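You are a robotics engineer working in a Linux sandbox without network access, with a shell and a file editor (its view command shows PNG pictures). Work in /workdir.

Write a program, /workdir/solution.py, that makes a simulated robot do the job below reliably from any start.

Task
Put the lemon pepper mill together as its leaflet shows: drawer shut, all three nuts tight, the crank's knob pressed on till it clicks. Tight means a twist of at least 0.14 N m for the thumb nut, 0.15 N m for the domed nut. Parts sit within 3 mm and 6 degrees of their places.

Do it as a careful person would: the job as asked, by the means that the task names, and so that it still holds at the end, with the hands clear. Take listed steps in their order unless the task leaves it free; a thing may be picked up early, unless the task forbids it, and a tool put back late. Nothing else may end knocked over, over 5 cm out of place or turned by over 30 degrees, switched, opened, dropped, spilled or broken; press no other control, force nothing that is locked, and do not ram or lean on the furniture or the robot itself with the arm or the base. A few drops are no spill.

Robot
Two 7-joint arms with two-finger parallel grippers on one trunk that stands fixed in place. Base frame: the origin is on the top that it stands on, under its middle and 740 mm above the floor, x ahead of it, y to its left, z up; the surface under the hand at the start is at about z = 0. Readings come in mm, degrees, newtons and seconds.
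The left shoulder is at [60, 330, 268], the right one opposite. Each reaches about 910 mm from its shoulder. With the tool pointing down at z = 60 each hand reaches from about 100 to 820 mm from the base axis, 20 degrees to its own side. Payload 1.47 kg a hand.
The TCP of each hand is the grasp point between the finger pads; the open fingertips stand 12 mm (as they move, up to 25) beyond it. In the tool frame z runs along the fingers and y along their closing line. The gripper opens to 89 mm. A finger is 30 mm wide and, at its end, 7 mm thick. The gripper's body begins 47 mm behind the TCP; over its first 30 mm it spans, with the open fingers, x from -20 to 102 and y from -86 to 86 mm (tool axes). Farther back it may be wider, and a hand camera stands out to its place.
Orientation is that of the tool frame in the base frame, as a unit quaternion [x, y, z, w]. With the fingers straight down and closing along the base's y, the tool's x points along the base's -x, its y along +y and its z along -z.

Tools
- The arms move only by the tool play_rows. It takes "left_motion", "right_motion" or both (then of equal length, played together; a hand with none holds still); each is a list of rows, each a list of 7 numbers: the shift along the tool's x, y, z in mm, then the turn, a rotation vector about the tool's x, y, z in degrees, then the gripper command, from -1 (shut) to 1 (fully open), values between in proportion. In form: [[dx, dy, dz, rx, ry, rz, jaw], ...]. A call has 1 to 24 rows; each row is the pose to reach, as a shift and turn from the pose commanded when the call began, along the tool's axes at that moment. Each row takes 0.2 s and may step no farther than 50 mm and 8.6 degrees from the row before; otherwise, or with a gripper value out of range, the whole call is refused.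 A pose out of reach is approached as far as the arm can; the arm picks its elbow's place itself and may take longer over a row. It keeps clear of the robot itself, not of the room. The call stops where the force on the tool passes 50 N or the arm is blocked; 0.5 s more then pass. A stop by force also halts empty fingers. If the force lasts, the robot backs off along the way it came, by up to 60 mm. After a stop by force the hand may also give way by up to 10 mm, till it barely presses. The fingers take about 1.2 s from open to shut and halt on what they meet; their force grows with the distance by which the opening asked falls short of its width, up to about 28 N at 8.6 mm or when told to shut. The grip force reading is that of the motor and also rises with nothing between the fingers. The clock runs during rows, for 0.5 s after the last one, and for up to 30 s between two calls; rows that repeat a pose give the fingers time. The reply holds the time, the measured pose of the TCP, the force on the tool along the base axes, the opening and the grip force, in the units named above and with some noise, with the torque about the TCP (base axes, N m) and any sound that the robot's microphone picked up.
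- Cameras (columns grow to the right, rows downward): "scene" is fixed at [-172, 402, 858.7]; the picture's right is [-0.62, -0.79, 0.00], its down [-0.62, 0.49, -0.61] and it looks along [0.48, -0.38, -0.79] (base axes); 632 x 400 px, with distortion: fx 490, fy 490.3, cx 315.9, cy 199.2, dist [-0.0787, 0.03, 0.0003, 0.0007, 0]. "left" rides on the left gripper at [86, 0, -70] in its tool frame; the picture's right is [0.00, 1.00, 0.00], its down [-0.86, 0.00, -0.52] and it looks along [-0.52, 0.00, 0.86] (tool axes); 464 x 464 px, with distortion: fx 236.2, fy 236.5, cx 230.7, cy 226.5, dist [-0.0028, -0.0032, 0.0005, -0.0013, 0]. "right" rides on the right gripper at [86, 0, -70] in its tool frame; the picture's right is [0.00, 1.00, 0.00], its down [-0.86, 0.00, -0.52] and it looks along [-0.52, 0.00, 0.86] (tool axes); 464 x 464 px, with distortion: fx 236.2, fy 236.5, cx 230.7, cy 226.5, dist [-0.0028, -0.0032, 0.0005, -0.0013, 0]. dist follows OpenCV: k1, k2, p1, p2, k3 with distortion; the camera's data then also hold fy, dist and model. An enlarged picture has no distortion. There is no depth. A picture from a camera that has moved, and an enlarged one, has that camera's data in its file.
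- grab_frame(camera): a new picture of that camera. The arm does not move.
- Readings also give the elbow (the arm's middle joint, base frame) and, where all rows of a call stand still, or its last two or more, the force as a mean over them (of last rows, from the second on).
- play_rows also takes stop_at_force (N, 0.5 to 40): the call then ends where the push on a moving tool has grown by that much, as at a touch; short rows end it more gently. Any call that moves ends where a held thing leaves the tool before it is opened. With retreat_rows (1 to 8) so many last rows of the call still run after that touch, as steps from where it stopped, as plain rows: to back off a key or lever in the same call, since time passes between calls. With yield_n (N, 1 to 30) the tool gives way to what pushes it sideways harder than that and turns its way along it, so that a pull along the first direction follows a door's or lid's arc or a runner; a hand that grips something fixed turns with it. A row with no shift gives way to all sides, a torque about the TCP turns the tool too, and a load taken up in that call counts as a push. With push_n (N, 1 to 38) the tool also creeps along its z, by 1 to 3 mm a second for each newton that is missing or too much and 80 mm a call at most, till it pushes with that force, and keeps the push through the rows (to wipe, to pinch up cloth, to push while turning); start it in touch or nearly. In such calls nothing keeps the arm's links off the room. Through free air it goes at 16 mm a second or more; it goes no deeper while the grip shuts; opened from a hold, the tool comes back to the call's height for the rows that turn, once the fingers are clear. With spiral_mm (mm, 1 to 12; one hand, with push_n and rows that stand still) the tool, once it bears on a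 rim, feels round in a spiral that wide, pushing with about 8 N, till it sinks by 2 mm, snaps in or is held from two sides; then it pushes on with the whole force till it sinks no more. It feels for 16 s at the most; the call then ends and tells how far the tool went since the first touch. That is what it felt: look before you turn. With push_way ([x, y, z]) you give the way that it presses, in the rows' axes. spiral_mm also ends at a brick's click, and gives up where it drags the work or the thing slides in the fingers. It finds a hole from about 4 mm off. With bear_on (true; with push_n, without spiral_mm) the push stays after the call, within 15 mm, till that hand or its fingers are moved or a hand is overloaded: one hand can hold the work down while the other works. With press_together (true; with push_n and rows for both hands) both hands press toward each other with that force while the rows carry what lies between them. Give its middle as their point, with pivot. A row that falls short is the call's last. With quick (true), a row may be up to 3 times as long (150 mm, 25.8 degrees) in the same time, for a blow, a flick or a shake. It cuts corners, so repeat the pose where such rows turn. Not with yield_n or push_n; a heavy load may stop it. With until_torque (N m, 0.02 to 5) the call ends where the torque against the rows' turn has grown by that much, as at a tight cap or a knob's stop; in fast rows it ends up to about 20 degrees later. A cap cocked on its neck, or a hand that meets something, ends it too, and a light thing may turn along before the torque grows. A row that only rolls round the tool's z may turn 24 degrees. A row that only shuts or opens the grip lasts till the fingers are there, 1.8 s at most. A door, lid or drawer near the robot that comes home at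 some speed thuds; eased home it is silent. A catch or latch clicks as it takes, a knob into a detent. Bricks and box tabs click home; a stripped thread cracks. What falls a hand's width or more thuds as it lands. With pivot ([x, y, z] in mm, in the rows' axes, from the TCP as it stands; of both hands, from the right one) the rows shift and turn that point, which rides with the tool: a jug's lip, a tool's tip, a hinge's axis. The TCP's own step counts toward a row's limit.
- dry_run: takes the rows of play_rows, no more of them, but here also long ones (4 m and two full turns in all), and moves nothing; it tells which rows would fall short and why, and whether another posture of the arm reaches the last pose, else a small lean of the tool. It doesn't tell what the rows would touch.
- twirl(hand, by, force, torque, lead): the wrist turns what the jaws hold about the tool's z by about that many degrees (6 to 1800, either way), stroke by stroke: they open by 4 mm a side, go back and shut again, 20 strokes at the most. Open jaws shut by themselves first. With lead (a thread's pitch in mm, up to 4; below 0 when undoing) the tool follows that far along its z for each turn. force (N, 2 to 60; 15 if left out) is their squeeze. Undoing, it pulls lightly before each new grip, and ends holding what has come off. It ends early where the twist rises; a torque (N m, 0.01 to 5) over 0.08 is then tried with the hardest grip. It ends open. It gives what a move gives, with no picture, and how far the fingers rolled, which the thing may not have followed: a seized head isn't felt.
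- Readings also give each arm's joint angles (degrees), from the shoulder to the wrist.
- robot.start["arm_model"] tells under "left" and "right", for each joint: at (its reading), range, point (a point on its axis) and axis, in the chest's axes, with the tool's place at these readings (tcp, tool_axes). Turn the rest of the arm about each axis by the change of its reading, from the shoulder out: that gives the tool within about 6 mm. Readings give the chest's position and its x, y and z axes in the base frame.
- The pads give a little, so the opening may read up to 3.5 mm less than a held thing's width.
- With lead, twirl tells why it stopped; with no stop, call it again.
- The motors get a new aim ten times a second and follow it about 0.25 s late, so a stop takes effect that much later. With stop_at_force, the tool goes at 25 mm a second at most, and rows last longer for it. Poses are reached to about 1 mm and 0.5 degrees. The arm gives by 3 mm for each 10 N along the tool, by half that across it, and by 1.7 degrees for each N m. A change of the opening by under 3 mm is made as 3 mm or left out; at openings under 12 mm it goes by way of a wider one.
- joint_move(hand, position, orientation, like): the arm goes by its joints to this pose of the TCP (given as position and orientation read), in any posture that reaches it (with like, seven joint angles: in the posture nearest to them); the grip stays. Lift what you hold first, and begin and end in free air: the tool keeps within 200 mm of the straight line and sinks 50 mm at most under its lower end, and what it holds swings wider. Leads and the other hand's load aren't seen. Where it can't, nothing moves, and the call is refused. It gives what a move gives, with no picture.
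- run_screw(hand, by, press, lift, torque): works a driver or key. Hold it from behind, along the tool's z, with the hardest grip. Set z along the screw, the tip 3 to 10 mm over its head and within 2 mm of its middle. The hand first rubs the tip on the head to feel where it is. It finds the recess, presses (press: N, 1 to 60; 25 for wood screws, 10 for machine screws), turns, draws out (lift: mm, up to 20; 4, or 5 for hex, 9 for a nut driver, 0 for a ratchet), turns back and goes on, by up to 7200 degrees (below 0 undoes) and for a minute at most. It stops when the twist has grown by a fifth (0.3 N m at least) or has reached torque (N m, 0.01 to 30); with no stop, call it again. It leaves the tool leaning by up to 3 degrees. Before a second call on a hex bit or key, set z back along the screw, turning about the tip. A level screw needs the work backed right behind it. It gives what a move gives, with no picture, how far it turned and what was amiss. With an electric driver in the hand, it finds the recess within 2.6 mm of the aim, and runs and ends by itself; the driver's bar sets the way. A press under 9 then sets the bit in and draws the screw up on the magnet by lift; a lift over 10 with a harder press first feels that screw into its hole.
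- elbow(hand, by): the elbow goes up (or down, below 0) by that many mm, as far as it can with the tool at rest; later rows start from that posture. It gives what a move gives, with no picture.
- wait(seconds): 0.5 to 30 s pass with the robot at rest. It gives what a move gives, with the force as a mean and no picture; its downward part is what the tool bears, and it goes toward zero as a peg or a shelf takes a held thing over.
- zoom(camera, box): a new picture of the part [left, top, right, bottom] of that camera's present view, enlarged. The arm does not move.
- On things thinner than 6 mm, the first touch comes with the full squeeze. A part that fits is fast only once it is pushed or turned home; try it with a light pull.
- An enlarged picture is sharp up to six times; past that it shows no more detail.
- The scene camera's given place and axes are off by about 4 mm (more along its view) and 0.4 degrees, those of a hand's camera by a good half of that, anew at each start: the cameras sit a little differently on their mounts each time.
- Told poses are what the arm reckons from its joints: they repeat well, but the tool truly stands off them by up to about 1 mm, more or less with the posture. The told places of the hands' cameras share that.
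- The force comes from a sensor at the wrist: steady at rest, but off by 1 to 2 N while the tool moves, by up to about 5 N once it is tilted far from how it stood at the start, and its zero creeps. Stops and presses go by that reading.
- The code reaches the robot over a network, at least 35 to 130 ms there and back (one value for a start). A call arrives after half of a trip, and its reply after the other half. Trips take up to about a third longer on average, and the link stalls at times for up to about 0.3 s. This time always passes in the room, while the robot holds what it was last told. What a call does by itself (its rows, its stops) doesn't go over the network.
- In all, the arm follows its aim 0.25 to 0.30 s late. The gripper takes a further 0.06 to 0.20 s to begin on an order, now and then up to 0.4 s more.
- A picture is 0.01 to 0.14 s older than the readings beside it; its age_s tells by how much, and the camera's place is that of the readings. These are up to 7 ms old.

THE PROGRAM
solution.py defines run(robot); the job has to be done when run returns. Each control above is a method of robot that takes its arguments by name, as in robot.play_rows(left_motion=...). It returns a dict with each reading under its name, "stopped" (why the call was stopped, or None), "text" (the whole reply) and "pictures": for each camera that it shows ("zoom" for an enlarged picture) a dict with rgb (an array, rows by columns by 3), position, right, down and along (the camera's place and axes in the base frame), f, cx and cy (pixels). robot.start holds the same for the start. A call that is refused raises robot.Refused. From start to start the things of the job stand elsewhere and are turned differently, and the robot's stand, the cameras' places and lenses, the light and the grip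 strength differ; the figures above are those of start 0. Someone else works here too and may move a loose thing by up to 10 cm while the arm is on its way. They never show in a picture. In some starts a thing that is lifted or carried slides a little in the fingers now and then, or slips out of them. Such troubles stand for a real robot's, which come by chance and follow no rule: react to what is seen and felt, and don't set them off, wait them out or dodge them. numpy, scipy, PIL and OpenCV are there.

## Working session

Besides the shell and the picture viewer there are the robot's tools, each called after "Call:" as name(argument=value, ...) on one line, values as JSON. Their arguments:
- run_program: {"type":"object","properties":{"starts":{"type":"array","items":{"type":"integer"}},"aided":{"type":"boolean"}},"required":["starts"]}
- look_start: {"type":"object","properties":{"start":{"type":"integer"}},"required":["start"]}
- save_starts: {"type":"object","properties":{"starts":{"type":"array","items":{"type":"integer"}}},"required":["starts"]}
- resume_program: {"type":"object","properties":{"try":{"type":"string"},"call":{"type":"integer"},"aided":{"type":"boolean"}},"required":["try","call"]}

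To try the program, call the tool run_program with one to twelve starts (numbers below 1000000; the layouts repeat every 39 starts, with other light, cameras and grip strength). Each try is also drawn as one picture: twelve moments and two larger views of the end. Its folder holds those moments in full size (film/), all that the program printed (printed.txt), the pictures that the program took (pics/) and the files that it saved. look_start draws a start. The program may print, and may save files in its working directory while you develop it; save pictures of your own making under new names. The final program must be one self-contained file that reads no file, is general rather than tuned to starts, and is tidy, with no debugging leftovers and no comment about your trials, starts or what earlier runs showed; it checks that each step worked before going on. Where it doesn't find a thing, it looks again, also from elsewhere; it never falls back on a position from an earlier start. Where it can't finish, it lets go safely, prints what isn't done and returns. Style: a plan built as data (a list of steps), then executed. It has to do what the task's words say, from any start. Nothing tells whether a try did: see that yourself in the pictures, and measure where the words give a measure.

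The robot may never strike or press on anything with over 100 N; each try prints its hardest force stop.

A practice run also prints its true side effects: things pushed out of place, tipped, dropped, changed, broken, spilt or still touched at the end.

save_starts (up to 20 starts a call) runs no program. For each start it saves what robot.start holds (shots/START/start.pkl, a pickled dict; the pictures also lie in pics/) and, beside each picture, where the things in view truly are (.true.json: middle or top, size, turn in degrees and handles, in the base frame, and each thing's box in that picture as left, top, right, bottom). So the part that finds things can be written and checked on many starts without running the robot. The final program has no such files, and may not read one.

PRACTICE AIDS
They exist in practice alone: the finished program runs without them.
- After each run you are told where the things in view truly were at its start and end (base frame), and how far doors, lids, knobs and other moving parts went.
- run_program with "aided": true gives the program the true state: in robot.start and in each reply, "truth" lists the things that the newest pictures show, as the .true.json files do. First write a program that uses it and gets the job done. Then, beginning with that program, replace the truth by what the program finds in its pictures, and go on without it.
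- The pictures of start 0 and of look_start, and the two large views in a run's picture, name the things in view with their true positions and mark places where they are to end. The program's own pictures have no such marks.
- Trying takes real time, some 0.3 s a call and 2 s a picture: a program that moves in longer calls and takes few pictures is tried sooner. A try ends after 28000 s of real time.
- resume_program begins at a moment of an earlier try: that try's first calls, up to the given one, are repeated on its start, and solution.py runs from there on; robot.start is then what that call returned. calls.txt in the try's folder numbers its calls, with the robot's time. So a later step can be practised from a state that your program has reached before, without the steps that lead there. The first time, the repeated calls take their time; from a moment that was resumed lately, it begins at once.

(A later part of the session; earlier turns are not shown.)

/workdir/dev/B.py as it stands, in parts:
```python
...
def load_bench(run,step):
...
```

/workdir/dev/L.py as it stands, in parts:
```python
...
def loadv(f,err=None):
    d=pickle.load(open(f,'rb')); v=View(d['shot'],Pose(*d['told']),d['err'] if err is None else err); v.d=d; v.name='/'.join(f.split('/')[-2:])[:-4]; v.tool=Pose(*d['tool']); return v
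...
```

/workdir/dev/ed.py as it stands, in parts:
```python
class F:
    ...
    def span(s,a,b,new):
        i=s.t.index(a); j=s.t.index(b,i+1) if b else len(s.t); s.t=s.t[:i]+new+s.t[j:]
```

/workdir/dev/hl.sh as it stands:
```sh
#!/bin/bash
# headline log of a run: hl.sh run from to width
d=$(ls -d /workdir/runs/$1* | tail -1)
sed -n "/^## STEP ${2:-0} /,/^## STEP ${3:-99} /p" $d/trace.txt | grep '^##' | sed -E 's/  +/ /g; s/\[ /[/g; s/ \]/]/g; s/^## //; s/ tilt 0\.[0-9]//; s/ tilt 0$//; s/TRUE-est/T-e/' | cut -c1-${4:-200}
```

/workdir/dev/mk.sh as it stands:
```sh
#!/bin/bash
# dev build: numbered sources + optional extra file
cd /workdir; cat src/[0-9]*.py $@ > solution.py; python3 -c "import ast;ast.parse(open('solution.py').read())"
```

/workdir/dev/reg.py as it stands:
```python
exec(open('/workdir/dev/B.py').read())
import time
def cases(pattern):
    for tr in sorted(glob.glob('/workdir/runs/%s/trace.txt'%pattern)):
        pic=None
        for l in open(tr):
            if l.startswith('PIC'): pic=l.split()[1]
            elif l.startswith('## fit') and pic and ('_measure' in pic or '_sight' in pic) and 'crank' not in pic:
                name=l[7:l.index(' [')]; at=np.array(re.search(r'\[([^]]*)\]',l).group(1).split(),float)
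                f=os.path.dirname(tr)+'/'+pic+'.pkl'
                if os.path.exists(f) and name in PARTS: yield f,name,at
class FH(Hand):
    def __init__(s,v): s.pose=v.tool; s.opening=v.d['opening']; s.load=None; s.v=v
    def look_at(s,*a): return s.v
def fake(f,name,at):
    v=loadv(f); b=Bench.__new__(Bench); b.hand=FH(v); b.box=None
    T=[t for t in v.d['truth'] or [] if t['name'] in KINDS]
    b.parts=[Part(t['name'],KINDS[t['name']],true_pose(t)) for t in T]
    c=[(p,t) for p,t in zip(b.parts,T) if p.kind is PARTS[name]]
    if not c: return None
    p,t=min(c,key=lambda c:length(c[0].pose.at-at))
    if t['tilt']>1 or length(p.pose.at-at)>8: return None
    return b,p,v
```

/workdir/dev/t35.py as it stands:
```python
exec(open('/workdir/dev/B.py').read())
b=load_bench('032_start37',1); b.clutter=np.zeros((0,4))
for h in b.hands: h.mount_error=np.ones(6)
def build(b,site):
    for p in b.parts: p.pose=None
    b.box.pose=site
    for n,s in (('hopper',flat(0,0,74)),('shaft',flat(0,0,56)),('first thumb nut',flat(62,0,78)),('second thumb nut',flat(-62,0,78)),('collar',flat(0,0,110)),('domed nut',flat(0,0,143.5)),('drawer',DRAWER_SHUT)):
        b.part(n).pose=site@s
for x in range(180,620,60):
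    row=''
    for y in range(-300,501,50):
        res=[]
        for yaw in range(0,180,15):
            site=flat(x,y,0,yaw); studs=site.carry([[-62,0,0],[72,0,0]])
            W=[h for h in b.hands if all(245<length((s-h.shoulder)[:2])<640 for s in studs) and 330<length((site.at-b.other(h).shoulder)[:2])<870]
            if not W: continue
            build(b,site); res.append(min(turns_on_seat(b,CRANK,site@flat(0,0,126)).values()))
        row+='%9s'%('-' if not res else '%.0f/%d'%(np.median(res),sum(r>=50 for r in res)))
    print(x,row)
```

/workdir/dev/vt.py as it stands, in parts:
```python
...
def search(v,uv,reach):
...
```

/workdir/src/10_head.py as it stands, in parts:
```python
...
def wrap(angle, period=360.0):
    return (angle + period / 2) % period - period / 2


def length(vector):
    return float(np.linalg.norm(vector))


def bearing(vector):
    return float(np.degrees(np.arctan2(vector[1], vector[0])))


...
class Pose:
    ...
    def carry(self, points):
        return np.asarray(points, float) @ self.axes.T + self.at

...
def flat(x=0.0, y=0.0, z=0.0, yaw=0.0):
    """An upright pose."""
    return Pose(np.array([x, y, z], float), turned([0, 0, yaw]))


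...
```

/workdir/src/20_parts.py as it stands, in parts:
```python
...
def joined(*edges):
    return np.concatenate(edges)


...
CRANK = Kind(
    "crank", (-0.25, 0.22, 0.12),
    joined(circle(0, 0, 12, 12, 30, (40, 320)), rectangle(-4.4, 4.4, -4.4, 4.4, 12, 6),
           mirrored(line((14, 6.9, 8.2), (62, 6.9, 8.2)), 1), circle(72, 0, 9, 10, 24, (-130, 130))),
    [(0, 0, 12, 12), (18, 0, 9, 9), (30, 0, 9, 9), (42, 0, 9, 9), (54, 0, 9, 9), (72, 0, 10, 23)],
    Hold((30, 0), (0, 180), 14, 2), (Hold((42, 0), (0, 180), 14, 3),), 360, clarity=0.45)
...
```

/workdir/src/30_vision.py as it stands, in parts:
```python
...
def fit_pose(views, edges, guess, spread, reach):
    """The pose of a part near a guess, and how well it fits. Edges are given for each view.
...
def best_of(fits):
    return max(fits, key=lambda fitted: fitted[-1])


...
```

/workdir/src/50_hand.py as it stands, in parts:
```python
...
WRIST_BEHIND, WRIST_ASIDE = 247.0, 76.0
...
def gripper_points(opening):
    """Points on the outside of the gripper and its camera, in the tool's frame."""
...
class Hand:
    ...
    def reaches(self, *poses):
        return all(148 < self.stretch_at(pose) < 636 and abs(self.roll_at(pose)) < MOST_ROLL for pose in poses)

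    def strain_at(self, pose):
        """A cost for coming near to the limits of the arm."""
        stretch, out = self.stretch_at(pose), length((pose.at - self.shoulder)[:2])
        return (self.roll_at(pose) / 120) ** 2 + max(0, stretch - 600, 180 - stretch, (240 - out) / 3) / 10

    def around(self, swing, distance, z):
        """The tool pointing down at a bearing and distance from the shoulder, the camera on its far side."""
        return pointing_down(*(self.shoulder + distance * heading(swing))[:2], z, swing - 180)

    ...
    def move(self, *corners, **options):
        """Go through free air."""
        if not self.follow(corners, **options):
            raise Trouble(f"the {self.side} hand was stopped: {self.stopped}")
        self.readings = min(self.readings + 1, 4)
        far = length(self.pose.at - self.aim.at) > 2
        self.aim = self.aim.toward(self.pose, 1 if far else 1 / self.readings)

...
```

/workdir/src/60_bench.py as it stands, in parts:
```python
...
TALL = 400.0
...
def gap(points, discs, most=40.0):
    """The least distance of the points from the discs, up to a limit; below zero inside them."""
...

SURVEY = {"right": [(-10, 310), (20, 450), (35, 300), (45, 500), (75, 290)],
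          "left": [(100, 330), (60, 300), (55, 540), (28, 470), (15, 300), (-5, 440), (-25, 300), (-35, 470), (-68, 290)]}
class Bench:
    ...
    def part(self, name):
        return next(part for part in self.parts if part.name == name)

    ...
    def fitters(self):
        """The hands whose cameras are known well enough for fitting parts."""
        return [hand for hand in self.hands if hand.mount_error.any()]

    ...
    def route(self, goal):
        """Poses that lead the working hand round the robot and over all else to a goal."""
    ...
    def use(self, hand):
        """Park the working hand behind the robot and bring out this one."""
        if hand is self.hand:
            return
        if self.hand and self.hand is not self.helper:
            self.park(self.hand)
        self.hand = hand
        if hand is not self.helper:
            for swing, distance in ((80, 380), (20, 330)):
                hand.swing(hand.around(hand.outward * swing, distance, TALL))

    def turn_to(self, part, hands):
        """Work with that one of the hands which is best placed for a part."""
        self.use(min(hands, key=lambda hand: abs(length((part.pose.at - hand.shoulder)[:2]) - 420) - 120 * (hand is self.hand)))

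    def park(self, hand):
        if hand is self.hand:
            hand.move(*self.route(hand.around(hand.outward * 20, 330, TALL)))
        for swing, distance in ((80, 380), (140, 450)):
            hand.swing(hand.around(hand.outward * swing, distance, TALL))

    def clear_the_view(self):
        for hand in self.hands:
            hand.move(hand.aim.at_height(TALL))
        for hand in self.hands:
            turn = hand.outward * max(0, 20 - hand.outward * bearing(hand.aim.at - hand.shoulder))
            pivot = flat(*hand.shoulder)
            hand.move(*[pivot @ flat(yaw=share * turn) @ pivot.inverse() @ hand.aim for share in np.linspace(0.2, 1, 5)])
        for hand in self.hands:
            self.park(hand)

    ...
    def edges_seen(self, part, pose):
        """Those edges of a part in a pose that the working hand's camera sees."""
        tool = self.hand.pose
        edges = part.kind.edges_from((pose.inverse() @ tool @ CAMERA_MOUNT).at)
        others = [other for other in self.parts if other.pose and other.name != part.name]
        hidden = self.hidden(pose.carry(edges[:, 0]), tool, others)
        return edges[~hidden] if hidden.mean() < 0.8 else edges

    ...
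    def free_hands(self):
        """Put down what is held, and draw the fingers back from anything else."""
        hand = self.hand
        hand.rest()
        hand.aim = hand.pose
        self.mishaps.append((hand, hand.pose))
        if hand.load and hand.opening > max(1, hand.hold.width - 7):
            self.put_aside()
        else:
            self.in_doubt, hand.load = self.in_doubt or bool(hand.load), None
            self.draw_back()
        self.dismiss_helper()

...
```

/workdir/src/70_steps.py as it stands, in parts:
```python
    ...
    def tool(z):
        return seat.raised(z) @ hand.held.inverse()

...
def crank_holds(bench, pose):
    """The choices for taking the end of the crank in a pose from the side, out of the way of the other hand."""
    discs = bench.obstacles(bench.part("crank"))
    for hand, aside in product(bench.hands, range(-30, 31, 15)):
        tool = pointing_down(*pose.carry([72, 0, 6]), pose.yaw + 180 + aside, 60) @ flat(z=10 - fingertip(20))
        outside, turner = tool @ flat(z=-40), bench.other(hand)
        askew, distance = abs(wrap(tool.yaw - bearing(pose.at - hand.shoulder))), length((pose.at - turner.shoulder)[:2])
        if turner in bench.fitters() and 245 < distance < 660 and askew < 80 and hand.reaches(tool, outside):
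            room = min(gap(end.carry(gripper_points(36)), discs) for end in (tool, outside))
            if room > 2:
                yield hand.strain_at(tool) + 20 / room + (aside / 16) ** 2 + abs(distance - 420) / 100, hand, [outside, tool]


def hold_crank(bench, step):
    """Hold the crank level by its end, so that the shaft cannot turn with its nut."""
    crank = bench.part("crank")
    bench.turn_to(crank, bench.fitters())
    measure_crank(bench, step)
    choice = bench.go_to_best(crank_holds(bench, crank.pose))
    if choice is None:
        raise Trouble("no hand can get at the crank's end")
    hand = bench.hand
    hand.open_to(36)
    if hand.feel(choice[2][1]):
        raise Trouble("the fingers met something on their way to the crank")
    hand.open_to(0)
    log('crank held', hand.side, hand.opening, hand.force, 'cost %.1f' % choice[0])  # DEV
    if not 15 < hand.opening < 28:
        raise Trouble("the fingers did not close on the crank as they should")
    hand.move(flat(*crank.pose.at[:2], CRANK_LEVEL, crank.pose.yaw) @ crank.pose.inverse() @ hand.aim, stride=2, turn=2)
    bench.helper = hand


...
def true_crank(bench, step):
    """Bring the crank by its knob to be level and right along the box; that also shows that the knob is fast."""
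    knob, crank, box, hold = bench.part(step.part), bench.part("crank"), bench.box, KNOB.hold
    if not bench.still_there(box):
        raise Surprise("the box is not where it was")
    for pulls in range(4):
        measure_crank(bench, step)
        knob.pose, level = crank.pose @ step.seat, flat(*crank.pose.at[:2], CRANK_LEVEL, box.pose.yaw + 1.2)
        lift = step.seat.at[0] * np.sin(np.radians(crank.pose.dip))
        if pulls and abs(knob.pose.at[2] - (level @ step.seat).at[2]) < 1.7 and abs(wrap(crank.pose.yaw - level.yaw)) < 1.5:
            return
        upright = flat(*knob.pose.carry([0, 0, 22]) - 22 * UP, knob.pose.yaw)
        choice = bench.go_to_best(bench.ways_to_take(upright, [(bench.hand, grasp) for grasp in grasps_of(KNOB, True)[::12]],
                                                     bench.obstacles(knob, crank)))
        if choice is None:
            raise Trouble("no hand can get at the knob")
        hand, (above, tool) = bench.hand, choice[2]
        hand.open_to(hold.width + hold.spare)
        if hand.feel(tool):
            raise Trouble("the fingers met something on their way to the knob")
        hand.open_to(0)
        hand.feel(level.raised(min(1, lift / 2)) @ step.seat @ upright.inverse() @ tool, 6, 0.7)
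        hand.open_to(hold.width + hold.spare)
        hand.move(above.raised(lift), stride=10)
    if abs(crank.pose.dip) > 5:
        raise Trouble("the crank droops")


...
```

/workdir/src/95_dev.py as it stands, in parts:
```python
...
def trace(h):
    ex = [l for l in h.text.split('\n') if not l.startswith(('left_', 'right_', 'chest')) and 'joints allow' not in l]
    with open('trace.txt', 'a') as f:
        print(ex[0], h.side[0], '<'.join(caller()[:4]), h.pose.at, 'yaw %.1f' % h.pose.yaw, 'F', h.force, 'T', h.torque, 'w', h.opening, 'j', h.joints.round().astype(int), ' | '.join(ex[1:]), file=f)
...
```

```bash
cd /workdir; cat > /tmp/e5.py <<'EOF'
import sys; sys.path.insert(0,'dev'); from ed import F
with F('70') as f:
    f.rep('''def fit_crank(bench):
    """Measure the crank on the shaft from both of its sides. Returns whether it is about where it was."""
    crank, hand, views, edges = bench.part("crank"), bench.hand, [], []
    on_top = [part for part in (bench.part("domed nut"), bench.part("knob")) if part.fitted]
''','''KNOB_SEAT = flat(72, 0, 9)


def crank_edges(bench):
    """The edges that the working hand's camera sees of the crank on the shaft and of its knob, in the crank's frame."""
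    crank, nut, knob = map(bench.part, ("crank", "domed nut", "knob"))
    hidden = bench.hidden(crank.pose.carry(CRANK.edges[:, 0]), bench.hand.pose, [part for part in (nut, knob) if part.fitted])
    if not knob.fitted:
        return CRANK.edges[~hidden]
    return joined(CRANK.edges[~hidden], KNOB_SEAT.carry(bench.edges_seen(knob, crank.pose @ KNOB_SEAT)))


def fit_crank(bench):
    """Measure the crank on the shaft from both of its sides. Returns whether it is about where it was."""
    crank, hand, views, edges = bench.part("crank"), bench.hand, [], []
''')
    f.rep("edges.append(CRANK.edges[~bench.hidden(crank.pose.carry(CRANK.edges[:, 0]), hand.pose, on_top)])","edges.append(crank_edges(bench))")
with F('80') as f:
    f.rep('"crank", flat(72, 0, 9)','"crank", KNOB_SEAT',2)
EOF
python3 /tmp/e5.py && dev/mk.sh; cat > dev/t42.py <<'EOF'
exec(open('/workdir/dev/reg.py').read())
for run in ('048_start2','048_start3','049_start4','049_start6'):
    tr=open('/workdir/runs/%s/trace.txt'%run).read().split('## STEP 17')[1]
    P=re.findall(r'PIC (v\d+_fit_crank)',tr); b=load_bench(run,17); crank=b.part('crank')
    for k in range(0,len(P),2):
        V=[loadv('/workdir/runs/%s/%s.pkl'%(run,p)) for p in P[k:k+2]]; E=[]
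        for v in V: b.hand=FH(v); E.append(crank_edges(b))
        pose,q=best_of(fit_pose(V,E,crank.pose@flat(yaw=t),(1,1,.5,0,4,4),5.) for t in (0,-6,6))
        T={t['name']:t for t in V[1].d['truth']}
        print(run,'dip %.1f yaw %.1f q %.2f'%(pose.dip,pose.yaw,q),(pose@KNOB_SEAT).carry([0,0,17]),T['crank knob']['centre'],T['crank']['tilt'],T['crank']['yaw'])
        crank.pose=pose
EOF
python3 dev/t42.py
```

```text
048_start2 dip 2.9 yaw -61.4 q 0.99 [400.79 -39.27 148.35] [401.0, -39.0, 148.0] 3 -61.0
048_start2 dip 0.2 yaw -59.9 q 0.88 [402.13 -36.34 150.77] [402.0, -36.0, 151.0] 0 -60.0
048_start2 dip 0.7 yaw -59.1 q 0.98 [402.87 -36.6  149.89] [403.0, -37.0, 150.0] 1 -59.0
048_start3 dip 2.4 yaw 106.4 q 0.99 [257.01 553.48 149.03] [257.0, 553.0, 148.0] 3 106.0
048_start3 dip 0.7 yaw 100.9 q 0.72 [264.08 553.3  151.15] [264.0, 554.0, 150.0] 1 101.0
049_start4 dip 2.0 yaw -78.7 q 0.91 [379.67  20.85 149.1 ] [379.0, 20.0, 149.0] 2 -79.0
049_start4 dip 0.4 yaw -77.0 q 0.88 [381.35  22.43 150.77] [381.0, 22.0, 151.0] 0 -77.0
049_start6 dip 1.6 yaw 154.5 q 0.81 [326.75 174.79 149.26] [326.0, 175.0, 149.0] 2 154.0
049_start6 dip 1.6 yaw 154.6 q 0.88 [326.84 174.63 150.12] [326.0, 175.0, 149.0] 2 154.0
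```

```bash
cd /workdir; sed -i 's/(level @ step.seat).at\[2\]) < 1.7/(level @ step.seat).at[2]) < 2.1/' src/70_steps.py; dev/mk.sh
```

```text
(no output)
```

Call:
run_program(starts=[8,9,10,11], aided=true)

```text
start 8: the program ran to its end; ended at 1477 s after 1065 calls; force stops 0; side effects: none; picture: runs/050_start8/film.png
truly, at the start (base frame, mm): mill box middle [351.0, 58.0, 44.0], turned 107.0 degrees; mill drawer middle [212.0, 181.0, 20.0], turned 174.0 degrees; ring burr middle [98.0, 74.0, 14.0], turned 122.0 degrees; burr shaft middle [179.0, 358.0, 46.0], turned 118.0 degrees; copper hopper middle [351.0, 245.0, 18.0], turned -85.0 degrees; setting collar middle [127.0, -88.0, 7.0], turned 65.0 degrees; crank middle [354.0, -123.0, 12.0], turned -129.0 degrees; thumb nut middle [31.0, 119.0, 8.0], turned -47.0 degrees; thumb nut middle [273.0, -68.0, 8.0], turned -149.0 degrees; domed nut middle [108.0, 0.0, 10.0], turned -73.0 degrees; crank knob middle [238.0, 6.0, 17.0], turned -61.0 degrees; leaflet middle [559.0, 83.0, 133.0], turned -93.0 degrees; juice glass middle [300.0, -360.0, 31.0], turned -90.0 degrees
truly, at the end (base frame, mm): mill box middle [352.0, 59.0, 44.0], turned 152.0 degrees; mill drawer middle [360.0, 75.0, 28.0], turned 152.0 degrees; ring burr middle [352.0, 59.0, 70.0], turned 77.0 degrees; burr shaft middle [352.0, 59.0, 102.0], turned 50.0 degrees; copper hopper middle [353.0, 59.0, 92.0], turned -28.0 degrees; setting collar middle [352.0, 59.0, 117.0], turned 22.0 degrees; crank middle [320.0, 75.0, 137.0], turned 154.0 degrees; thumb nut middle [297.0, 87.0, 86.0], turned -133.0 degrees; thumb nut middle [407.0, 30.0, 86.0], turned 159.0 degrees; domed nut middle [352.0,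 59.0, 147.0], turned -26.0 degrees; crank knob middle [287.0, 91.0, 151.0], turned 17.0 degrees
Trying to tighten the domed nut: it found no way there; nothing moved.
Trying to tighten the domed nut: it found no way there; nothing moved.

start 9: the program ran to its end; ended at 1703 s after 1188 calls; force stops 0; side effects: none; picture: runs/050_start9/film.png
truly, at the start (base frame, mm): mill box middle [328.0, 101.0, 44.0], turned 105.0 degrees; mill drawer middle [159.0, -77.0, 20.0], turned 30.0 degrees; ring burr middle [68.0, 203.0, 14.0], turned -159.0 degrees; burr shaft middle [169.0, 333.0, 46.0], turned -71.0 degrees; copper hopper middle [309.0, 348.0, 18.0], turned -100.0 degrees; setting collar middle [200.0, 73.0, 7.0], turned -96.0 degrees; crank middle [109.0, 84.0, 12.0], turned 69.0 degrees; thumb nut middle [253.0, -55.0, 8.0], turned -8.0 degrees; thumb nut middle [71.0, -146.0, 8.0], turned 149.0 degrees; domed nut middle [277.0, -186.0, 10.0], turned 64.0 degrees; crank knob middle [377.0, -109.0, 17.0], turned -156.0 degrees; leaflet middle [559.0, 100.0, 133.0], turned -90.0 degrees; juice glass middle [300.0, -310.0, 31.0], turned -90.0 degrees
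truly, at the end (base frame, mm): mill box middle [325.0, 98.0, 44.0], turned 150.0 degrees; mill drawer middle [334.0, 113.0, 28.0], turned 150.0 degrees; ring burr middle [325.0, 98.0, 70.0], turned -144.0 degrees; burr shaft middle [325.0, 99.0, 102.0], turned -42.0 degrees; copper hopper middle [325.0, 98.0, 92.0], turned 150.0 degrees; setting collar middle [325.0, 99.0, 117.0], turned 11.0 degrees; crank middle [294.0, 116.0, 137.0], turned 151.0 degrees; thumb nut middle [379.0, 67.0, 86.0], turned -8.0 degrees; thumb nut middle [271.0, 129.0, 86.0], turned 142.0 degrees; domed nut middle [325.0, 99.0, 147.0], turned -74.0 degrees; crank knob middle [261.0, 133.0, 151.0], turned -140.0 degrees
Trying to slide the drawer in: the drawer does not go into the box's mouth.
Trying to set the crank on: the crank is not where it was.

start 10: the program ran to its end; ended at 1340 s after 964 calls; force stops 0; side effects: pm crank is still touched; picture: runs/050_start10/film.png
truly, at the start (base frame, mm): mill box middle [334.0, 323.0, 44.0], turned 93.0 degrees; mill drawer middle [166.0, 483.0, 20.0], turned -63.0 degrees; ring burr middle [197.0, 295.0, 14.0], turned 17.0 degrees; burr shaft middle [269.0, 496.0, 46.0], turned 150.0 degrees; copper hopper middle [423.0, 580.0, 18.0], turned 149.0 degrees; setting collar middle [232.0, 26.0, 7.0], turned -16.0 degrees; crank middle [369.0, 151.0, 12.0], turned 82.0 degrees; thumb nut middle [184.0, 377.0, 8.0], turned -1.0 degrees; thumb nut middle [344.0, 36.0, 8.0], turned 159.0 degrees; domed nut middle [189.0, -26.0, 10.0], turned -138.0 degrees; crank knob middle [120.0, 174.0, 17.0], turned 42.0 degrees; juice glass middle [350.0, -110.0, 31.0], turned -90.0 degrees; leaflet middle [606.0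, 202.0, 133.0], turned -90.0 degrees; large cone middle [260.0, -160.0, 28.0], turned -90.0 degrees; spouted juice bowl middle [388.0, -225.0, 20.0], turned -90.0 degrees; drip coaster middle [240.0, -250.0, 8.0], turned -90.0 degrees
truly, at the end (base frame, mm): mill box middle [335.0, 353.0, 44.0], turned 123.0 degrees; mill drawer middle [349.0, 363.0, 28.0], turned 123.0 degrees; ring burr middle [335.0, 352.0, 70.0], turned 35.0 degrees; burr shaft middle [335.0, 352.0, 102.0], turned 121.0 degrees; copper hopper middle [335.0, 352.0, 92.0], turned 123.0 degrees; setting collar middle [335.0, 352.0, 117.0], turned 106.0 degrees; crank middle [305.0, 334.0, 138.0], turned -149.0 degrees; thumb nut middle [301.0, 405.0, 86.0], turned -135.0 degrees; thumb nut middle [368.0, 301.0, 86.0], turned 116.0 degrees; domed nut middle [335.0, 352.0, 153.0], turned -18.0 degrees; crank knob middle [120.0, 174.0, 17.0], turned 42.0 degrees; leaflet middle [606.0, 202.0, 133.0], turned -90.0 degrees; juice glass middle [350.0, -110.0, 31.0], turned -90.0 degrees
Trying to set the hopper on: the hopper is not where it was.
Trying to tighten the domed nut: it found no way there; nothing moved.
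Trying to tighten the domed nut: the left arm fell short of its pose.
Trying to tighten the domed nut: the left arm fell short of its pose.
Trying to tighten the domed nut: the left arm fell short of its pose.
Trying to tighten the domed nut: the left arm fell short of its pose.
Trying to tighten the domed nut: the left arm fell short of its pose.
Trying to tighten the domed nut: the left arm fell short of its pose.
Trying to tighten the domed nut: the left arm fell short of its pose.
Not done: tighten the domed nut; turn the crank along the box; set the knob on; press the knob on; true the crank.
Trying to take the hands away: the left arm fell short of its pose.
Trying to take the hands away: the left arm fell short of its pose.
Trying to take the hands away: the left arm fell short of its pose.
Trying to take the hands away: the left arm fell short of its pose.
Trying to take the hands away: the left arm fell short of its pose.
Trying to take the hands away: the left arm fell short of its pose.
Trying to take the hands away: the left arm fell short of its pose.
Trying to take the hands away: the left arm fell short of its pose.

start 11: the program ran to its end; ended at 1611 s after 1149 calls; force stops 0; side effects: none; picture: runs/050_start11/film.png
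truly, at the start (base frame, mm): mill box middle [370.0, 104.0, 44.0], turned 101.0 degrees; mill drawer middle [208.0, 248.0, 20.0], turned -31.0 degrees; ring burr middle [237.0, 91.0, 14.0], turned -171.0 degrees; burr shaft middle [278.0, 407.0, 46.0], turned -34.0 degrees; copper hopper middle [357.0, 336.0, 18.0], turned -85.0 degrees; setting collar middle [277.0, -232.0, 7.0], turned -157.0 degrees; crank middle [209.0, -43.0, 12.0], turned 131.0 degrees; thumb nut middle [365.0, -25.0, 8.0], turned -96.0 degrees; thumb nut middle [283.0, -70.0, 8.0], turned 65.0 degrees; domed nut middle [101.0, -133.0, 10.0], turned -39.0 degrees; crank knob middle [337.0, -122.0, 17.0], turned 157.0 degrees; leaflet middle [599.0, 154.0, 133.0], turned -91.0 degrees; juice glass middle [350.0, -260.0, 31.0], turned -90.0 degrees; large cone middle [260.0, -310.0, 28.0], turned -90.0 degrees; spouted juice bowl middle [388.0, -375.0, 20.0], turned -90.0 degrees
truly, at the end (base frame, mm): mill box middle [369.0, 104.0, 44.0], turned 145.0 degrees; mill drawer middle [380.0, 119.0, 28.0], turned 145.0 degrees; ring burr middle [370.0, 103.0, 70.0], turned -114.0 degrees; burr shaft middle [370.0, 104.0, 102.0], turned -48.0 degrees; copper hopper middle [370.0, 104.0, 92.0], turned -35.0 degrees; setting collar middle [370.0, 104.0, 117.0], turned 169.0 degrees; crank middle [340.0, 123.0, 137.0], turned 147.0 degrees; thumb nut middle [318.0, 139.0, 86.0], turned -44.0 degrees; thumb nut middle [420.0, 69.0, 86.0], turned 0.0 degrees; domed nut middle [369.0, 104.0, 147.0], turned -117.0 degrees; crank knob middle [309.0, 144.0, 151.0], turned 166.0 degrees
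Trying to slide the drawer in: something stands where the drawer was to go.
Trying to slide the drawer in: something stands where the drawer was to go.
Trying to slide the drawer in: something stands where the drawer was to go.
```

```bash
cd /workdir; cat > dev/seg.sh <<'EOF'
#!/bin/bash
# compact trace of steps: seg.sh run from to width
d=$(ls -d /workdir/runs/$1* | tail -1)
sed -n "/^## STEP $2 /,/^## STEP $3 /p" $d/trace.txt | grep -v '^PIC\|^## find' | sed -E 's/  +/ /g; s/\[ /[/g; s/ \]/]/g; s/follow<//; s/ T \[[^]]*\]//; s/the force on the tool changed by as much as was asked.*/FELT/' | cut -c1-${4:-200}
EOF
chmod +x dev/seg.sh; dev/seg.sh 050_start10 13 14 260 | head -42; echo; dev/seg.sh 050_start8 13 14 200 | grep -B4 -A3 TROUBLE
```

```text
## STEP 13 tighten the domed nut t: 1219.4 cpu 54
t: 1222.5 l move<travel<go_to_best [268.1 405.8 187.6] yaw 122.4 F [0.2 0.5 0.3] w 35.6 j [-8 -54 -11 164 -9 69 -69] 
t: 1223.6 l rest<fit_crank<measure_crank<hold_crank [268.2 405.8 187.7] yaw 122.4 F [0.3 0.5 0.3] w 35.6 j [-8 -54 -10 164 -9 69 -69] 
t: 1225.5 l move<travel<go_to_best [297.3 359. 239.4] yaw 122.4 F [0.3 0.8 -0.1] w 35.6 j [-3 -50 -3 154 -2 75 -62] 
t: 1226.6 l rest<fit_crank<measure_crank<hold_crank [297.4 359.1 239.6] yaw 122.4 F [0.1 0.7 0.] w 35.6 j [-3 -50 -3 154 -2 75 -62] 
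## fit crank [335.17 352.4 125.98] yaw -148.1 tilt 5.6 q 0.70 n 63 moved [0.59 0.48 0.13] -0.4 TRUE-est [-0.49 -0.85 -7.98] dyaw 0.1 tilt 6
t: 1229.9 l move<park<use [370.9 442.3 400.6] yaw -160.1 F [0. 0.6 0.1] w 35.6 j [-25 -27 4 114 2 93 -2] 
t: 1232.5 l swing<park<use<go_to_best [127.6 704. 400.1] yaw -100.1 F [0. 0.5 0.4] w 35.6 j [-77 -17 -2 106 0 91 1] 
t: 1235.2 l swing<park<use<go_to_best [-284.2 619.7 399.7] yaw -40.2 F [0.2 0.5 0.4] w 35.6 j [-133 -4 -6 93 -1 91 0] 
t: 1237.9 r swing<use<go_to_best<hold_crank [125.2 -705. 400.4] yaw 100.1 F [-0.2 0. -0.6] w 88.6 j [-78 -17 -2 106 0 91 0] 
t: 1240.6 r swing<use<go_to_best<hold_crank [369.9 -443.9 400.3] yaw 159.9 F [-0.1 0.3 -0.6] w 88.6 j [-20 -27 0 114 0 92 0] 
t: 1246.4 r move<travel<go_to_best [344.7 -215. 241.5] yaw -51.9 F [-0.1 0.4 -0.5] w 88.6 j [27 -34 19 150 -30 68 -73] 
t: 1250.6 r move<travel<go_to_best [232.7 288.5 152.1] yaw 32.0 F [-0.2 0.6 -0.5] w 88.6 j [50 32 42 111 -104 60 -55] 
t: 1253.0 r open_to<hold_crank<carry_out [233.5 289.4 152.2] yaw 32.1 F [-0.2 0.2 -0.5] w 36.0 j [50 32 42 111 -104 60 -56] 
t: 1255.8 r feel<hold_crank<carry_out [262.5 307.2 132.2] yaw 32.1 F [-0.3 0.1 -0.5] w 36.0 j [50 38 39 106 -108 58 -56] 
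t: 1257.2 r open_to<hold_crank<carry_out [263.3 307.9 132.3] yaw 32.1 F [-0.2 0.2 -0.1] w 20.2 j [50 38 39 106 -108 58 -56] 
## crank held right 20.2 [-0.2 0.2 -0.1] cost 3.3
t: 1258.8 r move<hold_crank<carry_out [263.5 308.1 140.7] yaw 32.1 F [-0.4 0.2 -1.5] w 20.2 j [47 37 41 104 -101 54 -63] 
## TROUBLE tighten the domed nut it found no way there; nothing moved
t: 1260.4 l rest<free_hands<recover<carry_out [-284.3 619.6 399.8] yaw -40.2 F [0.3 0.6 0.4] w 35.6 j [-133 -4 -6 93 -1 91 0] 
t: 1262.3 l open_to<draw_back<free_hands<recover [-284.3 619.7 399.8] yaw -40.2 F [0.2 0.5 0.4] w 49.7 j [-133 -4 -6 93 -1 91 0] 
t: 1264.0 l move<draw_back<free_hands [-284.6 619.2 434.2] yaw -40.2 F [0.1 0.2 0.] w 49.7 j [-133 -2 -7 84 0 97 0] 
t: 1267.5 l move<park<use [-12.4 603.6 424.5] yaw -75.3 F [0.2 0.5 0.2] w 49.7 j [-120 -34 9 115 6 99 -7] left hand out of reach, approached as far as the arm can: row 13 (row 13: the arm would meet the other arm; short by 18.0 mm and 3.0 degrees)
## TROUBLE tighten the domed nut the left arm fell short of its pose
t: 1268.6 l rest<free_hands<recover<carry_out [-12.7 603.9 424.8] yaw -75.2 F [0.2 0.6 0.3] w 49.7 j [-120 -34 9 114 6 100 -7] 
t: 1269.8 l open_to<draw_back<free_hands<recover [-12.7 603.9 424.7] yaw -75.2 F [0.1 0.6 0.3] w 63.7 j [-120 -34 9 114 6 100 -7] 
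t: 1271.4 l move<draw_back<free_hands [-12.6 603.9 460.4] yaw -75.2 F [0.2 0.3 0.1] w 63.7 j [-120 -31 8 106 5 105 -6] 
t: 1274.3 l move<park<use [84.2 563.8 444.8] yaw -95.9 F [0.3 0.4 0.1] w 63.7 j [-160 -58 28 112 27 119 -46] left hand out of reach, approached as far as the arm can: row 6 (row 6: the arm would meet the other arm; short by 10.0 mm and 2.0 degrees)
## TROUBLE tighten the domed nut the left arm fell short of its pose
t: 1275.4 l rest<free_hands<recover<carry_out [83.9 564. 445.] yaw -95.9 F [0.2 0.5 0.1] w 63.7 j [-160 -57 28 112 27 119 -46] 
t: 1276.6 l open_to<draw_back<free_hands<recover [83.9 564.1 444.9] yaw -95.9 F [0.1 0.4 0.] w 77.8 j [-160 -57 28 112 27 119 -46] 
t: 1278.2 l move<draw_back<free_hands [84. 563.8 480.1] yaw -95.9 F [0.1 0.4 0.1] w 77.8 j [-160 -52 28 104 26 122 -44] 
t: 1279.5 l move<park<use [114.5 553.8 470.2] yaw -103.8 F [-0.1 0.4 0.3] w 77.8 j [-161 -58 28 106 29 125 -52] left hand out of reach, approached as far as the arm can: row 3 (row 3: the arm would meet the other arm; short by 27.0 mm and 7.0 degrees)
## TROUBLE tighten the domed nut the left arm fell short of its pose
t: 1280.6 l rest<free_hands<recover<carry_out [114.2 553.9 470.3] yaw -103.8 F [0. 0.5 0.1] w 77.8 j [-161 -58 28 106 29 125 -52] 
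t: 1282.2 l open_to<draw_back<free_hands<recover [114.2 553.9 470.3] yaw -103.6 F [0. 0.5 0.1] w 88.9 j [-161 -58 28 106 29 125 -52] 
t: 1283.8 l move<draw_back<free_hands [114.1 553.3 505.8] yaw -103.6 F [0.1 0.4 0.2] w 88.9 j [-159 -52 27 97 27 128 -48] 
t: 1285.1 l move<park<use [143.3 544. 491.] yaw -111.0 F [0.5 0.6 0.3] w 88.9 j [-160 -57 27 100 30 130 -55] left hand out of reach, approached as far as the arm can: row 3 (row 3: the arm would meet the other arm; short by 30.0 mm and 7.0 degrees)
## TROUBLE tighten the domed nut the left arm fell short of its pose
t: 1286.2 l rest<free_hands<recover<carry_out [143. 544.2 491.2] yaw -111.0 F [0.4 0.6 0.3] w 88.9 j [-160 -57 27 100 30 130 -55] 
t: 1287.0 l open_to<draw_back<free_hands<recover [143. 544.1 491.2] yaw -111.0 F [0.4 0.6 0.4] w 88.9 j [-160 -57 27 100 30 130 -55] 
t: 1288.6 l move<draw_back<free_hands [143. 544.2 527.] yaw -110.9 F [0.5 0.3 0.] w 88.9 j [-160 -50 27 90 29 133 -52] 

t: 1035.8 r open_to<hold_crank<carry_out [276.6 101.6 134.6] yaw -17.5 F [-0.6 -4.7 1.2] w 19.6 j [59 26 31 116 -68 85 -36] 
## crank held right 19.6 [-0.6 -4.7 1.2] cost 2.9
t: 1037.2 r move<hold_crank<carry_out [277.1 101. 139.8] yaw -17.4 F [-0.9 -4.5 0.5] w 19.6 j [57 22 32 118 -66 81 -38] 
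t: 1040.5 l swing<use<go_to_best<reach_round [124.9 704.5 400.3] yaw -99.9 F [0.6 -0.3 0.9] w 88.8 j [-77 -17 -2 106 -1 91 1] 
## TROUBLE tighten the domed nut it found no way there; nothing moved
t: 1041.6 l rest<free_hands<recover<carry_out [125. 704.4 400.3] yaw -99.9 F [0.8 0. 0.9] w 88.8 j [-77 -17 -2 106 -1 91 1] 
t: 1042.4 l open_to<draw_back<free_hands<recover [125. 704.4 400.3] yaw -99.9 F [0.6 -0.3 0.9] w 88.8 j [-77 -17 -2 106 -1 91 1] 
t: 1044.0 l move<draw_back<free_hands [125.2 704.5 435.1] yaw -99.9 F [0.6 -0.1 1.] w 88.8 j [-77 -15 -3 98 -1 97 1] 
--
t: 1073.9 r open_to<hold_crank<carry_out [277.2 99.3 132.] yaw -17.2 F [-1.7 -4.7 1.] w 19.6 j [63 25 26 117 -67 83 -37] 
## crank held right 19.6 [-1.7 -4.7 1.] cost 3.1
t: 1075.5 r move<hold_crank<carry_out [277.6 99.1 140.] yaw -17.4 F [-1.7 -5.2 1.7] w 19.6 j [60 20 27 119 -64 77 -39] 
t: 1077.9 l swing<use<go_to_best<reach_round [126.3 703.9 400.4] yaw -100.0 F [0.7 0.1 0.9] w 88.8 j [-78 -18 -2 106 -1 91 1] 
## TROUBLE tighten the domed nut it found no way there; nothing moved
t: 1079.1 l rest<free_hands<recover<carry_out [125.3 704.3 400.4] yaw -99.8 F [0.8 0.1 0.6] w 88.8 j [-78 -17 -2 106 0 91 1] 
t: 1079.9 l open_to<draw_back<free_hands<recover [125.3 704.3 400.4] yaw -99.8 F [0.6 0.1 0.7] w 88.8 j [-78 -17 -2 106 0 91 1] 
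t: 1081.5 l move<draw_back<free_hands [125.7 704.5 434.5] yaw -99.8 F [0.7 -0.2 0.6] w 88.8 j [-77 -16 -2 99 0 96 1] 
```

```bash
cd /workdir; cat > dev/t43.py <<'EOF'
import glob,re,numpy as np
for tr in sorted(glob.glob('/workdir/runs/0[2-9]*/trace.txt')):
    L=open(tr).read().split('\n')
    for i,l in enumerate(L):
        if l.startswith('## crank held'):
            m=re.search(r' ([lr]) .*?\[([^]]*)\] yaw ([-\d.]+)',L[i-1]); p=np.array(m.group(2).split(),float); y=np.radians(float(m.group(3)))
            w=p[:2]-214*np.array([np.cos(y),np.sin(y)]); s=np.array([60,330 if m.group(1)=='r' else -330])
            nx=[k for k in L[i+1:i+12] if 'TROUBLE' in k or 'DRY' in k]
            print(tr[14:-10],m.group(1),p.round(),m.group(3),'wrist',w.round(),'d %.0f'%np.linalg.norm(w-s),l[-8:],nx[0][:70] if nx else '')
EOF
python3 dev/t43.py
```

```text
048_start2 r [404. -50. 134.] 117.7 wrist [ 503. -239.] d 722 cost 1.7 
048_start3 r [297. 399. 135.] 114.4 wrist [385. 204.] d 349 cost 4.1 
049_start4 r [383.  10. 135.] 101.8 wrist [ 427. -200.] d 644 cost 2.1 
049_start5 l [358. -15. 134.] 38.0 wrist [ 189. -147.] d 224 cost 3.1 ## TROUBLE tighten the domed nut the fingers did not close on the cran
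049_start5 r [372. -20. 133.] 85.3 wrist [ 355. -233.] d 636 cost 1.5 
049_start6 l [425. 221. 134.] -101.4 wrist [467. 431.] d 863 cost 2.8 
050_start10 r [263. 308. 132.] 32.1 wrist [ 82. 194.] d 138 cost 3.3 ## TROUBLE tighten the domed nut it found no way there; nothing moved
050_start11 l [415. 175. 136.] -110.5 wrist [490. 376.] d 826 cost 2.9 
050_start8 r [277. 102. 135.] -17.5 wrist [ 73. 166.] d 165 cost 2.9 ## TROUBLE tighten the domed nut it found no way there; nothing moved
050_start8 r [277.  99. 132.] -17.2 wrist [ 73. 163.] d 168 cost 3.1 ## TROUBLE tighten the domed nut it found no way there; nothing moved
050_start8 r [277.  98. 133.] -16.0 wrist [ 71. 157.] d 173 cost 3.0 
050_start9 l [367. 172. 135.] -118.8 wrist [470. 359.] d 802 cost 1.6 
```

```bash
cd /workdir; cat > /tmp/e6.py <<'EOF'
import sys; sys.path.insert(0,'dev'); from ed import F
with F('70') as f:
    f.span('''        askew, distance = abs(wrap(tool.yaw''','def hold_crank(','''        askew = abs(wrap(tool.yaw - bearing(pose.at - hand.shoulder)))
        to_nut, to_wrist = (length((point - turner.shoulder)[:2]) for point in (pose.at, tool.carry([0, 0, -WRIST_BEHIND])))
        if turner in bench.fitters() and 245 < to_nut < 660 and to_wrist > 190 and askew < 80 and hand.reaches(tool, outside):
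            room = min(gap(end.carry(gripper_points(36)), discs) for end in (tool, outside))
            hindrance = abs(to_nut - 420) / 100 + max(0, 300 - to_wrist) / 25
            if room > 2:
                yield hand.strain_at(tool) + 20 / room + (aside / 16) ** 2 + hindrance, hand, [outside, tool]


''')
with F('60') as f:
    f.span('''        self.hand = hand
        if hand is not self.helper:''','    def turn_to(','''        if hand is not self.helper:
            self.hand = self.helper
            try:
                for swing, distance in PARKING[1::-1]:
                    hand.swing(hand.around(hand.outward * swing, distance, TALL))
            except self.robot.Refused:
                self.park(hand)
                raise
        self.hand = hand

''')
    f.span('''    def park(self, hand):''','    def clear_the_view(','''    def park(self, hand):
        gate, beside, behind = (hand.around(hand.outward * swing, distance, TALL) for swing, distance in PARKING)
        if hand is self.hand:
            hand.move(*self.route(gate))
        for pose in [beside, behind][hand.pose.at[0] < 0:]:
            hand.swing(pose)

''')
    f.rep('''SURVEY = {''','''PARKING = [(20, 330), (80, 380), (140, 450)]     # the way to the back: swings and distances from the shoulder
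SURVEY = {''')
    f.rep('''        self.mishaps.append((hand, hand.pose))
''','''        self.mishaps += [(unlucky, unlucky.pose) for unlucky in self.hands if unlucky in (hand, self.helper)]
''')
    f.rep("[beside, behind][hand.pose.at[0] < 0:]","[behind] if hand.pose.at[0] < 0 else [beside, behind]")
EOF
python3 /tmp/e6.py && dev/mk.sh; python3 dev/t35.py 2>&1 | cut -c1-200; dev/hl.sh 050_start11 1 2 180 | grep -v "^find"; dev/hl.sh 050_start9 1 2 180 | grep -v "^find\|^DRY" | tail -32
```

```text
180         -        -        -        -      2/0      2/0      2/0      2/0      2/0        -        -        -        -        -        -        -        -
240         -        -        -      3/0      2/0      1/0      2/0      1/0      2/0      3/0        -        -        -        -        -        -      5/0
300         -      4/0      3/0      2/0      2/0      2/0      1/0      2/0      2/0      2/0      3/0      4/0        -        -      4/0      4/0      5/1
360       3/0      3/0      3/0      2/0      2/0      2/0      2/0      2/0      2/0      2/0      3/0      3/0      3/0      3/0      3/0      4/0        -
420       3/0      2/0      2/0      2/0      2/0      2/0      2/0      2/0      2/0      2/0      2/0      2/0      3/0      3/0      3/0      4/0        -
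480       2/0      2/0      2/0      2/0      2/0      2/0      3/0      2/0      2/0      2/0      2/0      2/0      2/0      2/0      3/0        -        -
540       3/0      3/0      3/0      3/0      3/0      3/0      3/0      3/0      3/0      3/0      3/0      3/0      3/0      3/0        -        -        -
600       4/0      3/0      4/0      4/0      3/0      3/0      3/0      3/0      3/0      4/0      4/0      3/0      4/0      4/0        -        -        -
STEP 1 slide the drawer in t: 188.0 cpu 16
site [369.61 103.25 0.] yaw 145.7 from [369.61 103.25 0.] yaw 100.7 tilt 0.0 90 []
take box right (0, 36) lean 0 cost 1.4
fit box [369.37 103.23 0.] yaw 100.7 q 1.00 n 110 moved [-0.24 -0.02 0.] 0.0 T-e [0.63 0.77 0.] dyaw 0.3
fit box [369.15 102.87 0.] yaw 100.6 q 1.00 n 83 moved [-0.22 -0.36 0.] -0.1 T-e [-0.15 0.13 0.] dyaw 0.4
fit box [368.73 103.27 0.] yaw 145.7 q 0.98 n 111 moved [-0.87 0.02 0.] 0.1 T-e [0.27 0.73 0.] dyaw 0.3
take drawer right (0, 42) lean 0 cost 1.3
fit drawer [193.04 222.68 0.] yaw -31.3 q 0.83 n 146 moved [0.65 0.25 0.] 0.1 T-e [0.02 0.46 0.] dyaw 0.3
fit drawer [192.39 222.43 0.] yaw -31.3 q 0.61 n 120 moved [-0.66 -0.26 0.] 0.1 T-e [0.68 0.72 0.] dyaw 0.3
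TROUBLE slide the drawer in something stands where the drawer was to go
DRY right 8 [54.09 142.22 30.4] yaw -31.5 stretch 396 roll -58 right hand would fall short: row 5, 6, 7, 8 (row 5: the arm would meet the other arm; short by 4.0 mm and 2.0 degrees
DRY right 8 [69.09 142.22 30.4] yaw -31.5 stretch 396 roll -60 right hand would fall short: row 5, 6, 7, 8 (row 5: the arm would meet the other arm; short by 5.0 mm and 3.0 degrees
DRY right 8 [84.09 127.22 30.4] yaw -31.5 stretch 382 roll -62 right hand would fall short: row 5, 6, 7, 8 (row 5: the arm would meet the other arm; short by 18.0 mm and 9.0 degree
DRY right 8 [54.09 157.22 30.4] yaw -31.5 stretch 411 roll -58 right hand would fall short: row 6, 7, 8 (row 6: the arm would meet the other arm; short by 32.0 mm and 18.0 degrees;
DRY right 7 [70.02 142.2 30.4] yaw -61.5 stretch 395 roll -30 right hand would fall short: row 5, 6, 7 (row 5: the arm would meet the other arm; short by 24.0 mm and 8.0 degrees; a
DRY right 10 [47.79 151.29 30.4] yaw -1.5 stretch 406 roll -87 right hand would fall short: row 6, 7, 8, 9, 10 (row 6: the arm would meet the other arm; short by 8.0 mm and 6.0 deg
DRY right 10 [62.79 136.29 30.4] yaw -1.5 stretch 391 roll -89 right hand would fall short: row 6, 7, 8, 9, 10 (row 6: the arm would meet the other arm; short by 17.0 mm and 11.0 d
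TROUBLE slide the drawer in something stands where the drawer was to go
TROUBLE slide the drawer in something stands where the drawer was to go
fit box [368.66 103.69 0.] yaw 145.7 q 0.99 n 136 moved [-0.08 0.42 0.] 0.0 T-e [0.34 0.31 0.] dyaw 0.3
made out drawer 0 [0.8]
fit drawer [509.32 -160.38 0.] yaw 59.5 q 0.80 n 182 moved [0. 0. 0.] 0.0 T-e [-0.47 0.45 0.] dyaw -0.5
site [368.66 103.69 0.] yaw 145.7 from [368.66 103.69 0.] yaw 145.7 tilt 0.0 90 []
take drawer right (0, 19) lean 0 cost 4.0
fit drawer [509.53 -160.56 0.] yaw 59.5 q 0.91 n 174 moved [0.21 -0.17 0.] -0.1 T-e [-0.67 0.62 0.] dyaw -0.5
fit drawer [509.71 -160.34 0.] yaw 59.5 q 0.66 n 128 moved [0.18 0.21 0.] 0.0 T-e [-0.85 0.41 0.] dyaw -0.5
fit box [368.75 103.44 0.] yaw 145.8 q 0.98 n 130 moved [0.09 -0.25 0.] 0.0 T-e [0.25 0.56 0.] dyaw 0.2
fit drawer [449.5 222.63 118.28] yaw 145.4 q 0.67 n 128 moved [-0.06 -0.46 -0.] -0.1 T-e [-0.87 -0.87 -0.28] dyaw -0.4
ledge 0.20759764878857112
slide 79.5 [0.03 -0.22 0.] None
slide 75.5 [-0.14 0.03 0.] None
slide 69 [-0.11 0.17 0.1] None
slide 58 [-0.08 -0.06 0.1] None
slide 47 [0.08 0.06 0.] None
slide 39.0 [-0.11 0.17 0.] None
STEP 2 push the drawer shut t: 450.2 cpu 35
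fit box [327.65 100.79 0.] yaw 150.5 q 0.97 n 112 moved [-0.49 -0.02 0.] 0.3 T-e [0.35 1.21 0.] dyaw -0.5
take drawer left (0, 19) lean 0 cost 1.6
fit drawer [174.55 -103.97 0.] yaw 29.8 q 0.91 n 174 moved [0.16 -0.1 0.] -0.0 T-e [-1.05 1.85 0.] dyaw 0.2
fit drawer [174.51 -103.92 0.] yaw 30.0 q 0.64 n 128 moved [-0.04 0.05 0.] 0.2 T-e [-1.01 1.8 0.] dyaw -0.0
fit box [327.99 100.74 0.] yaw 150.5 q 0.99 n 130 moved [0.34 -0.05 0.] 0.0 T-e [0.01 1.26 0.] dyaw -0.5
SLID [-0.23 0.21 0.52] [0. -0.09 -0.26]
fit drawer [398.72 225.67 117.22] yaw 150.4 q 0.73 n 128 moved [-0.03 -0.3 -0.55] -0.0 T-e [-1.22 -0.56 -0.22] dyaw -0.4
ledge 5.164458048247312
SLID [0.05 -0.01 -0.03] [-0. 0.01 -0.04]
fit drawer [397.49 224.76 23.41] yaw 150.5 q 0.72 n 130 moved [0.11 0.06 0.84] 0.0 T-e [-0.99 -0.64 0.59] dyaw -0.5
ledge 3.369510740693819
SLID [0.02 0.03 0.02] [0. 0.02 -0.06]
fit drawer [398.51 225.38 23.29] yaw 150.5 q 0.73 n 130 moved [0.42 -0.18 0.28] -0.0 T-e [-2.01 -0.26 -0.29] dyaw -0.5
ledge 5.787528623740236
slide 79.5 [0.17 -4.96 0.6] None
TROUBLE slide the drawer in the drawer does not go into the box's mouth
fit drawer [450.63 -210.24 0.] yaw 150.4 q 0.92 n 174 moved [0.63 -0.24 0.] -0.2 T-e [-1.13 -0.65 0.] dyaw -0.4
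site [327.99 100.74 0.] yaw 150.5 from [327.99 100.74 0.] yaw 150.5 tilt 0.0 90 []
take drawer left (0, 19) lean 0 cost 1.5
fit drawer [449.12 -211.35 0.] yaw 150.5 q 0.72 n 148 moved [-1.52 -1.11 0.] 0.1 T-e [0.38 0.46 0.] dyaw -0.5
fit drawer [447.88 -212.4 0.] yaw 150.6 q 0.49 n 142 moved [-1.23 -1.05 0.] 0.1 T-e [1.62 1.52 0.] dyaw -0.6
fit box [326.11 96.29 0.] yaw 150.5 q 1.00 n 104 moved [-1.88 -4.45 0.] 0.1 T-e [-1.11 0.71 0.] dyaw -0.5
SLID [-1.68 -0.52 1.11] [-0. 0.21 -0.44]
fit drawer [400.1 227.53 117.04] yaw 150.3 q 0.70 n 142 moved [1.67 1.76 -0.96] -0.1 T-e [0.4 0.58 0.96] dyaw -0.3
ledge -1.246489787181936
slide 79.5 [-0.26 -0.15 -0.2] None
slide 75.5 [-0.42 -0.47 -0.1] None
slide 69 [-0.28 -0.73 -0.1] None
slide 58 [1.37 -0.6 0.] None
slide 47 [0.21 -0.57 -0.1] None
slide 39.0 [2.39 -1.18 -0.4] None
STEP 2 push the drawer shut t: 383.4 cpu 23
```

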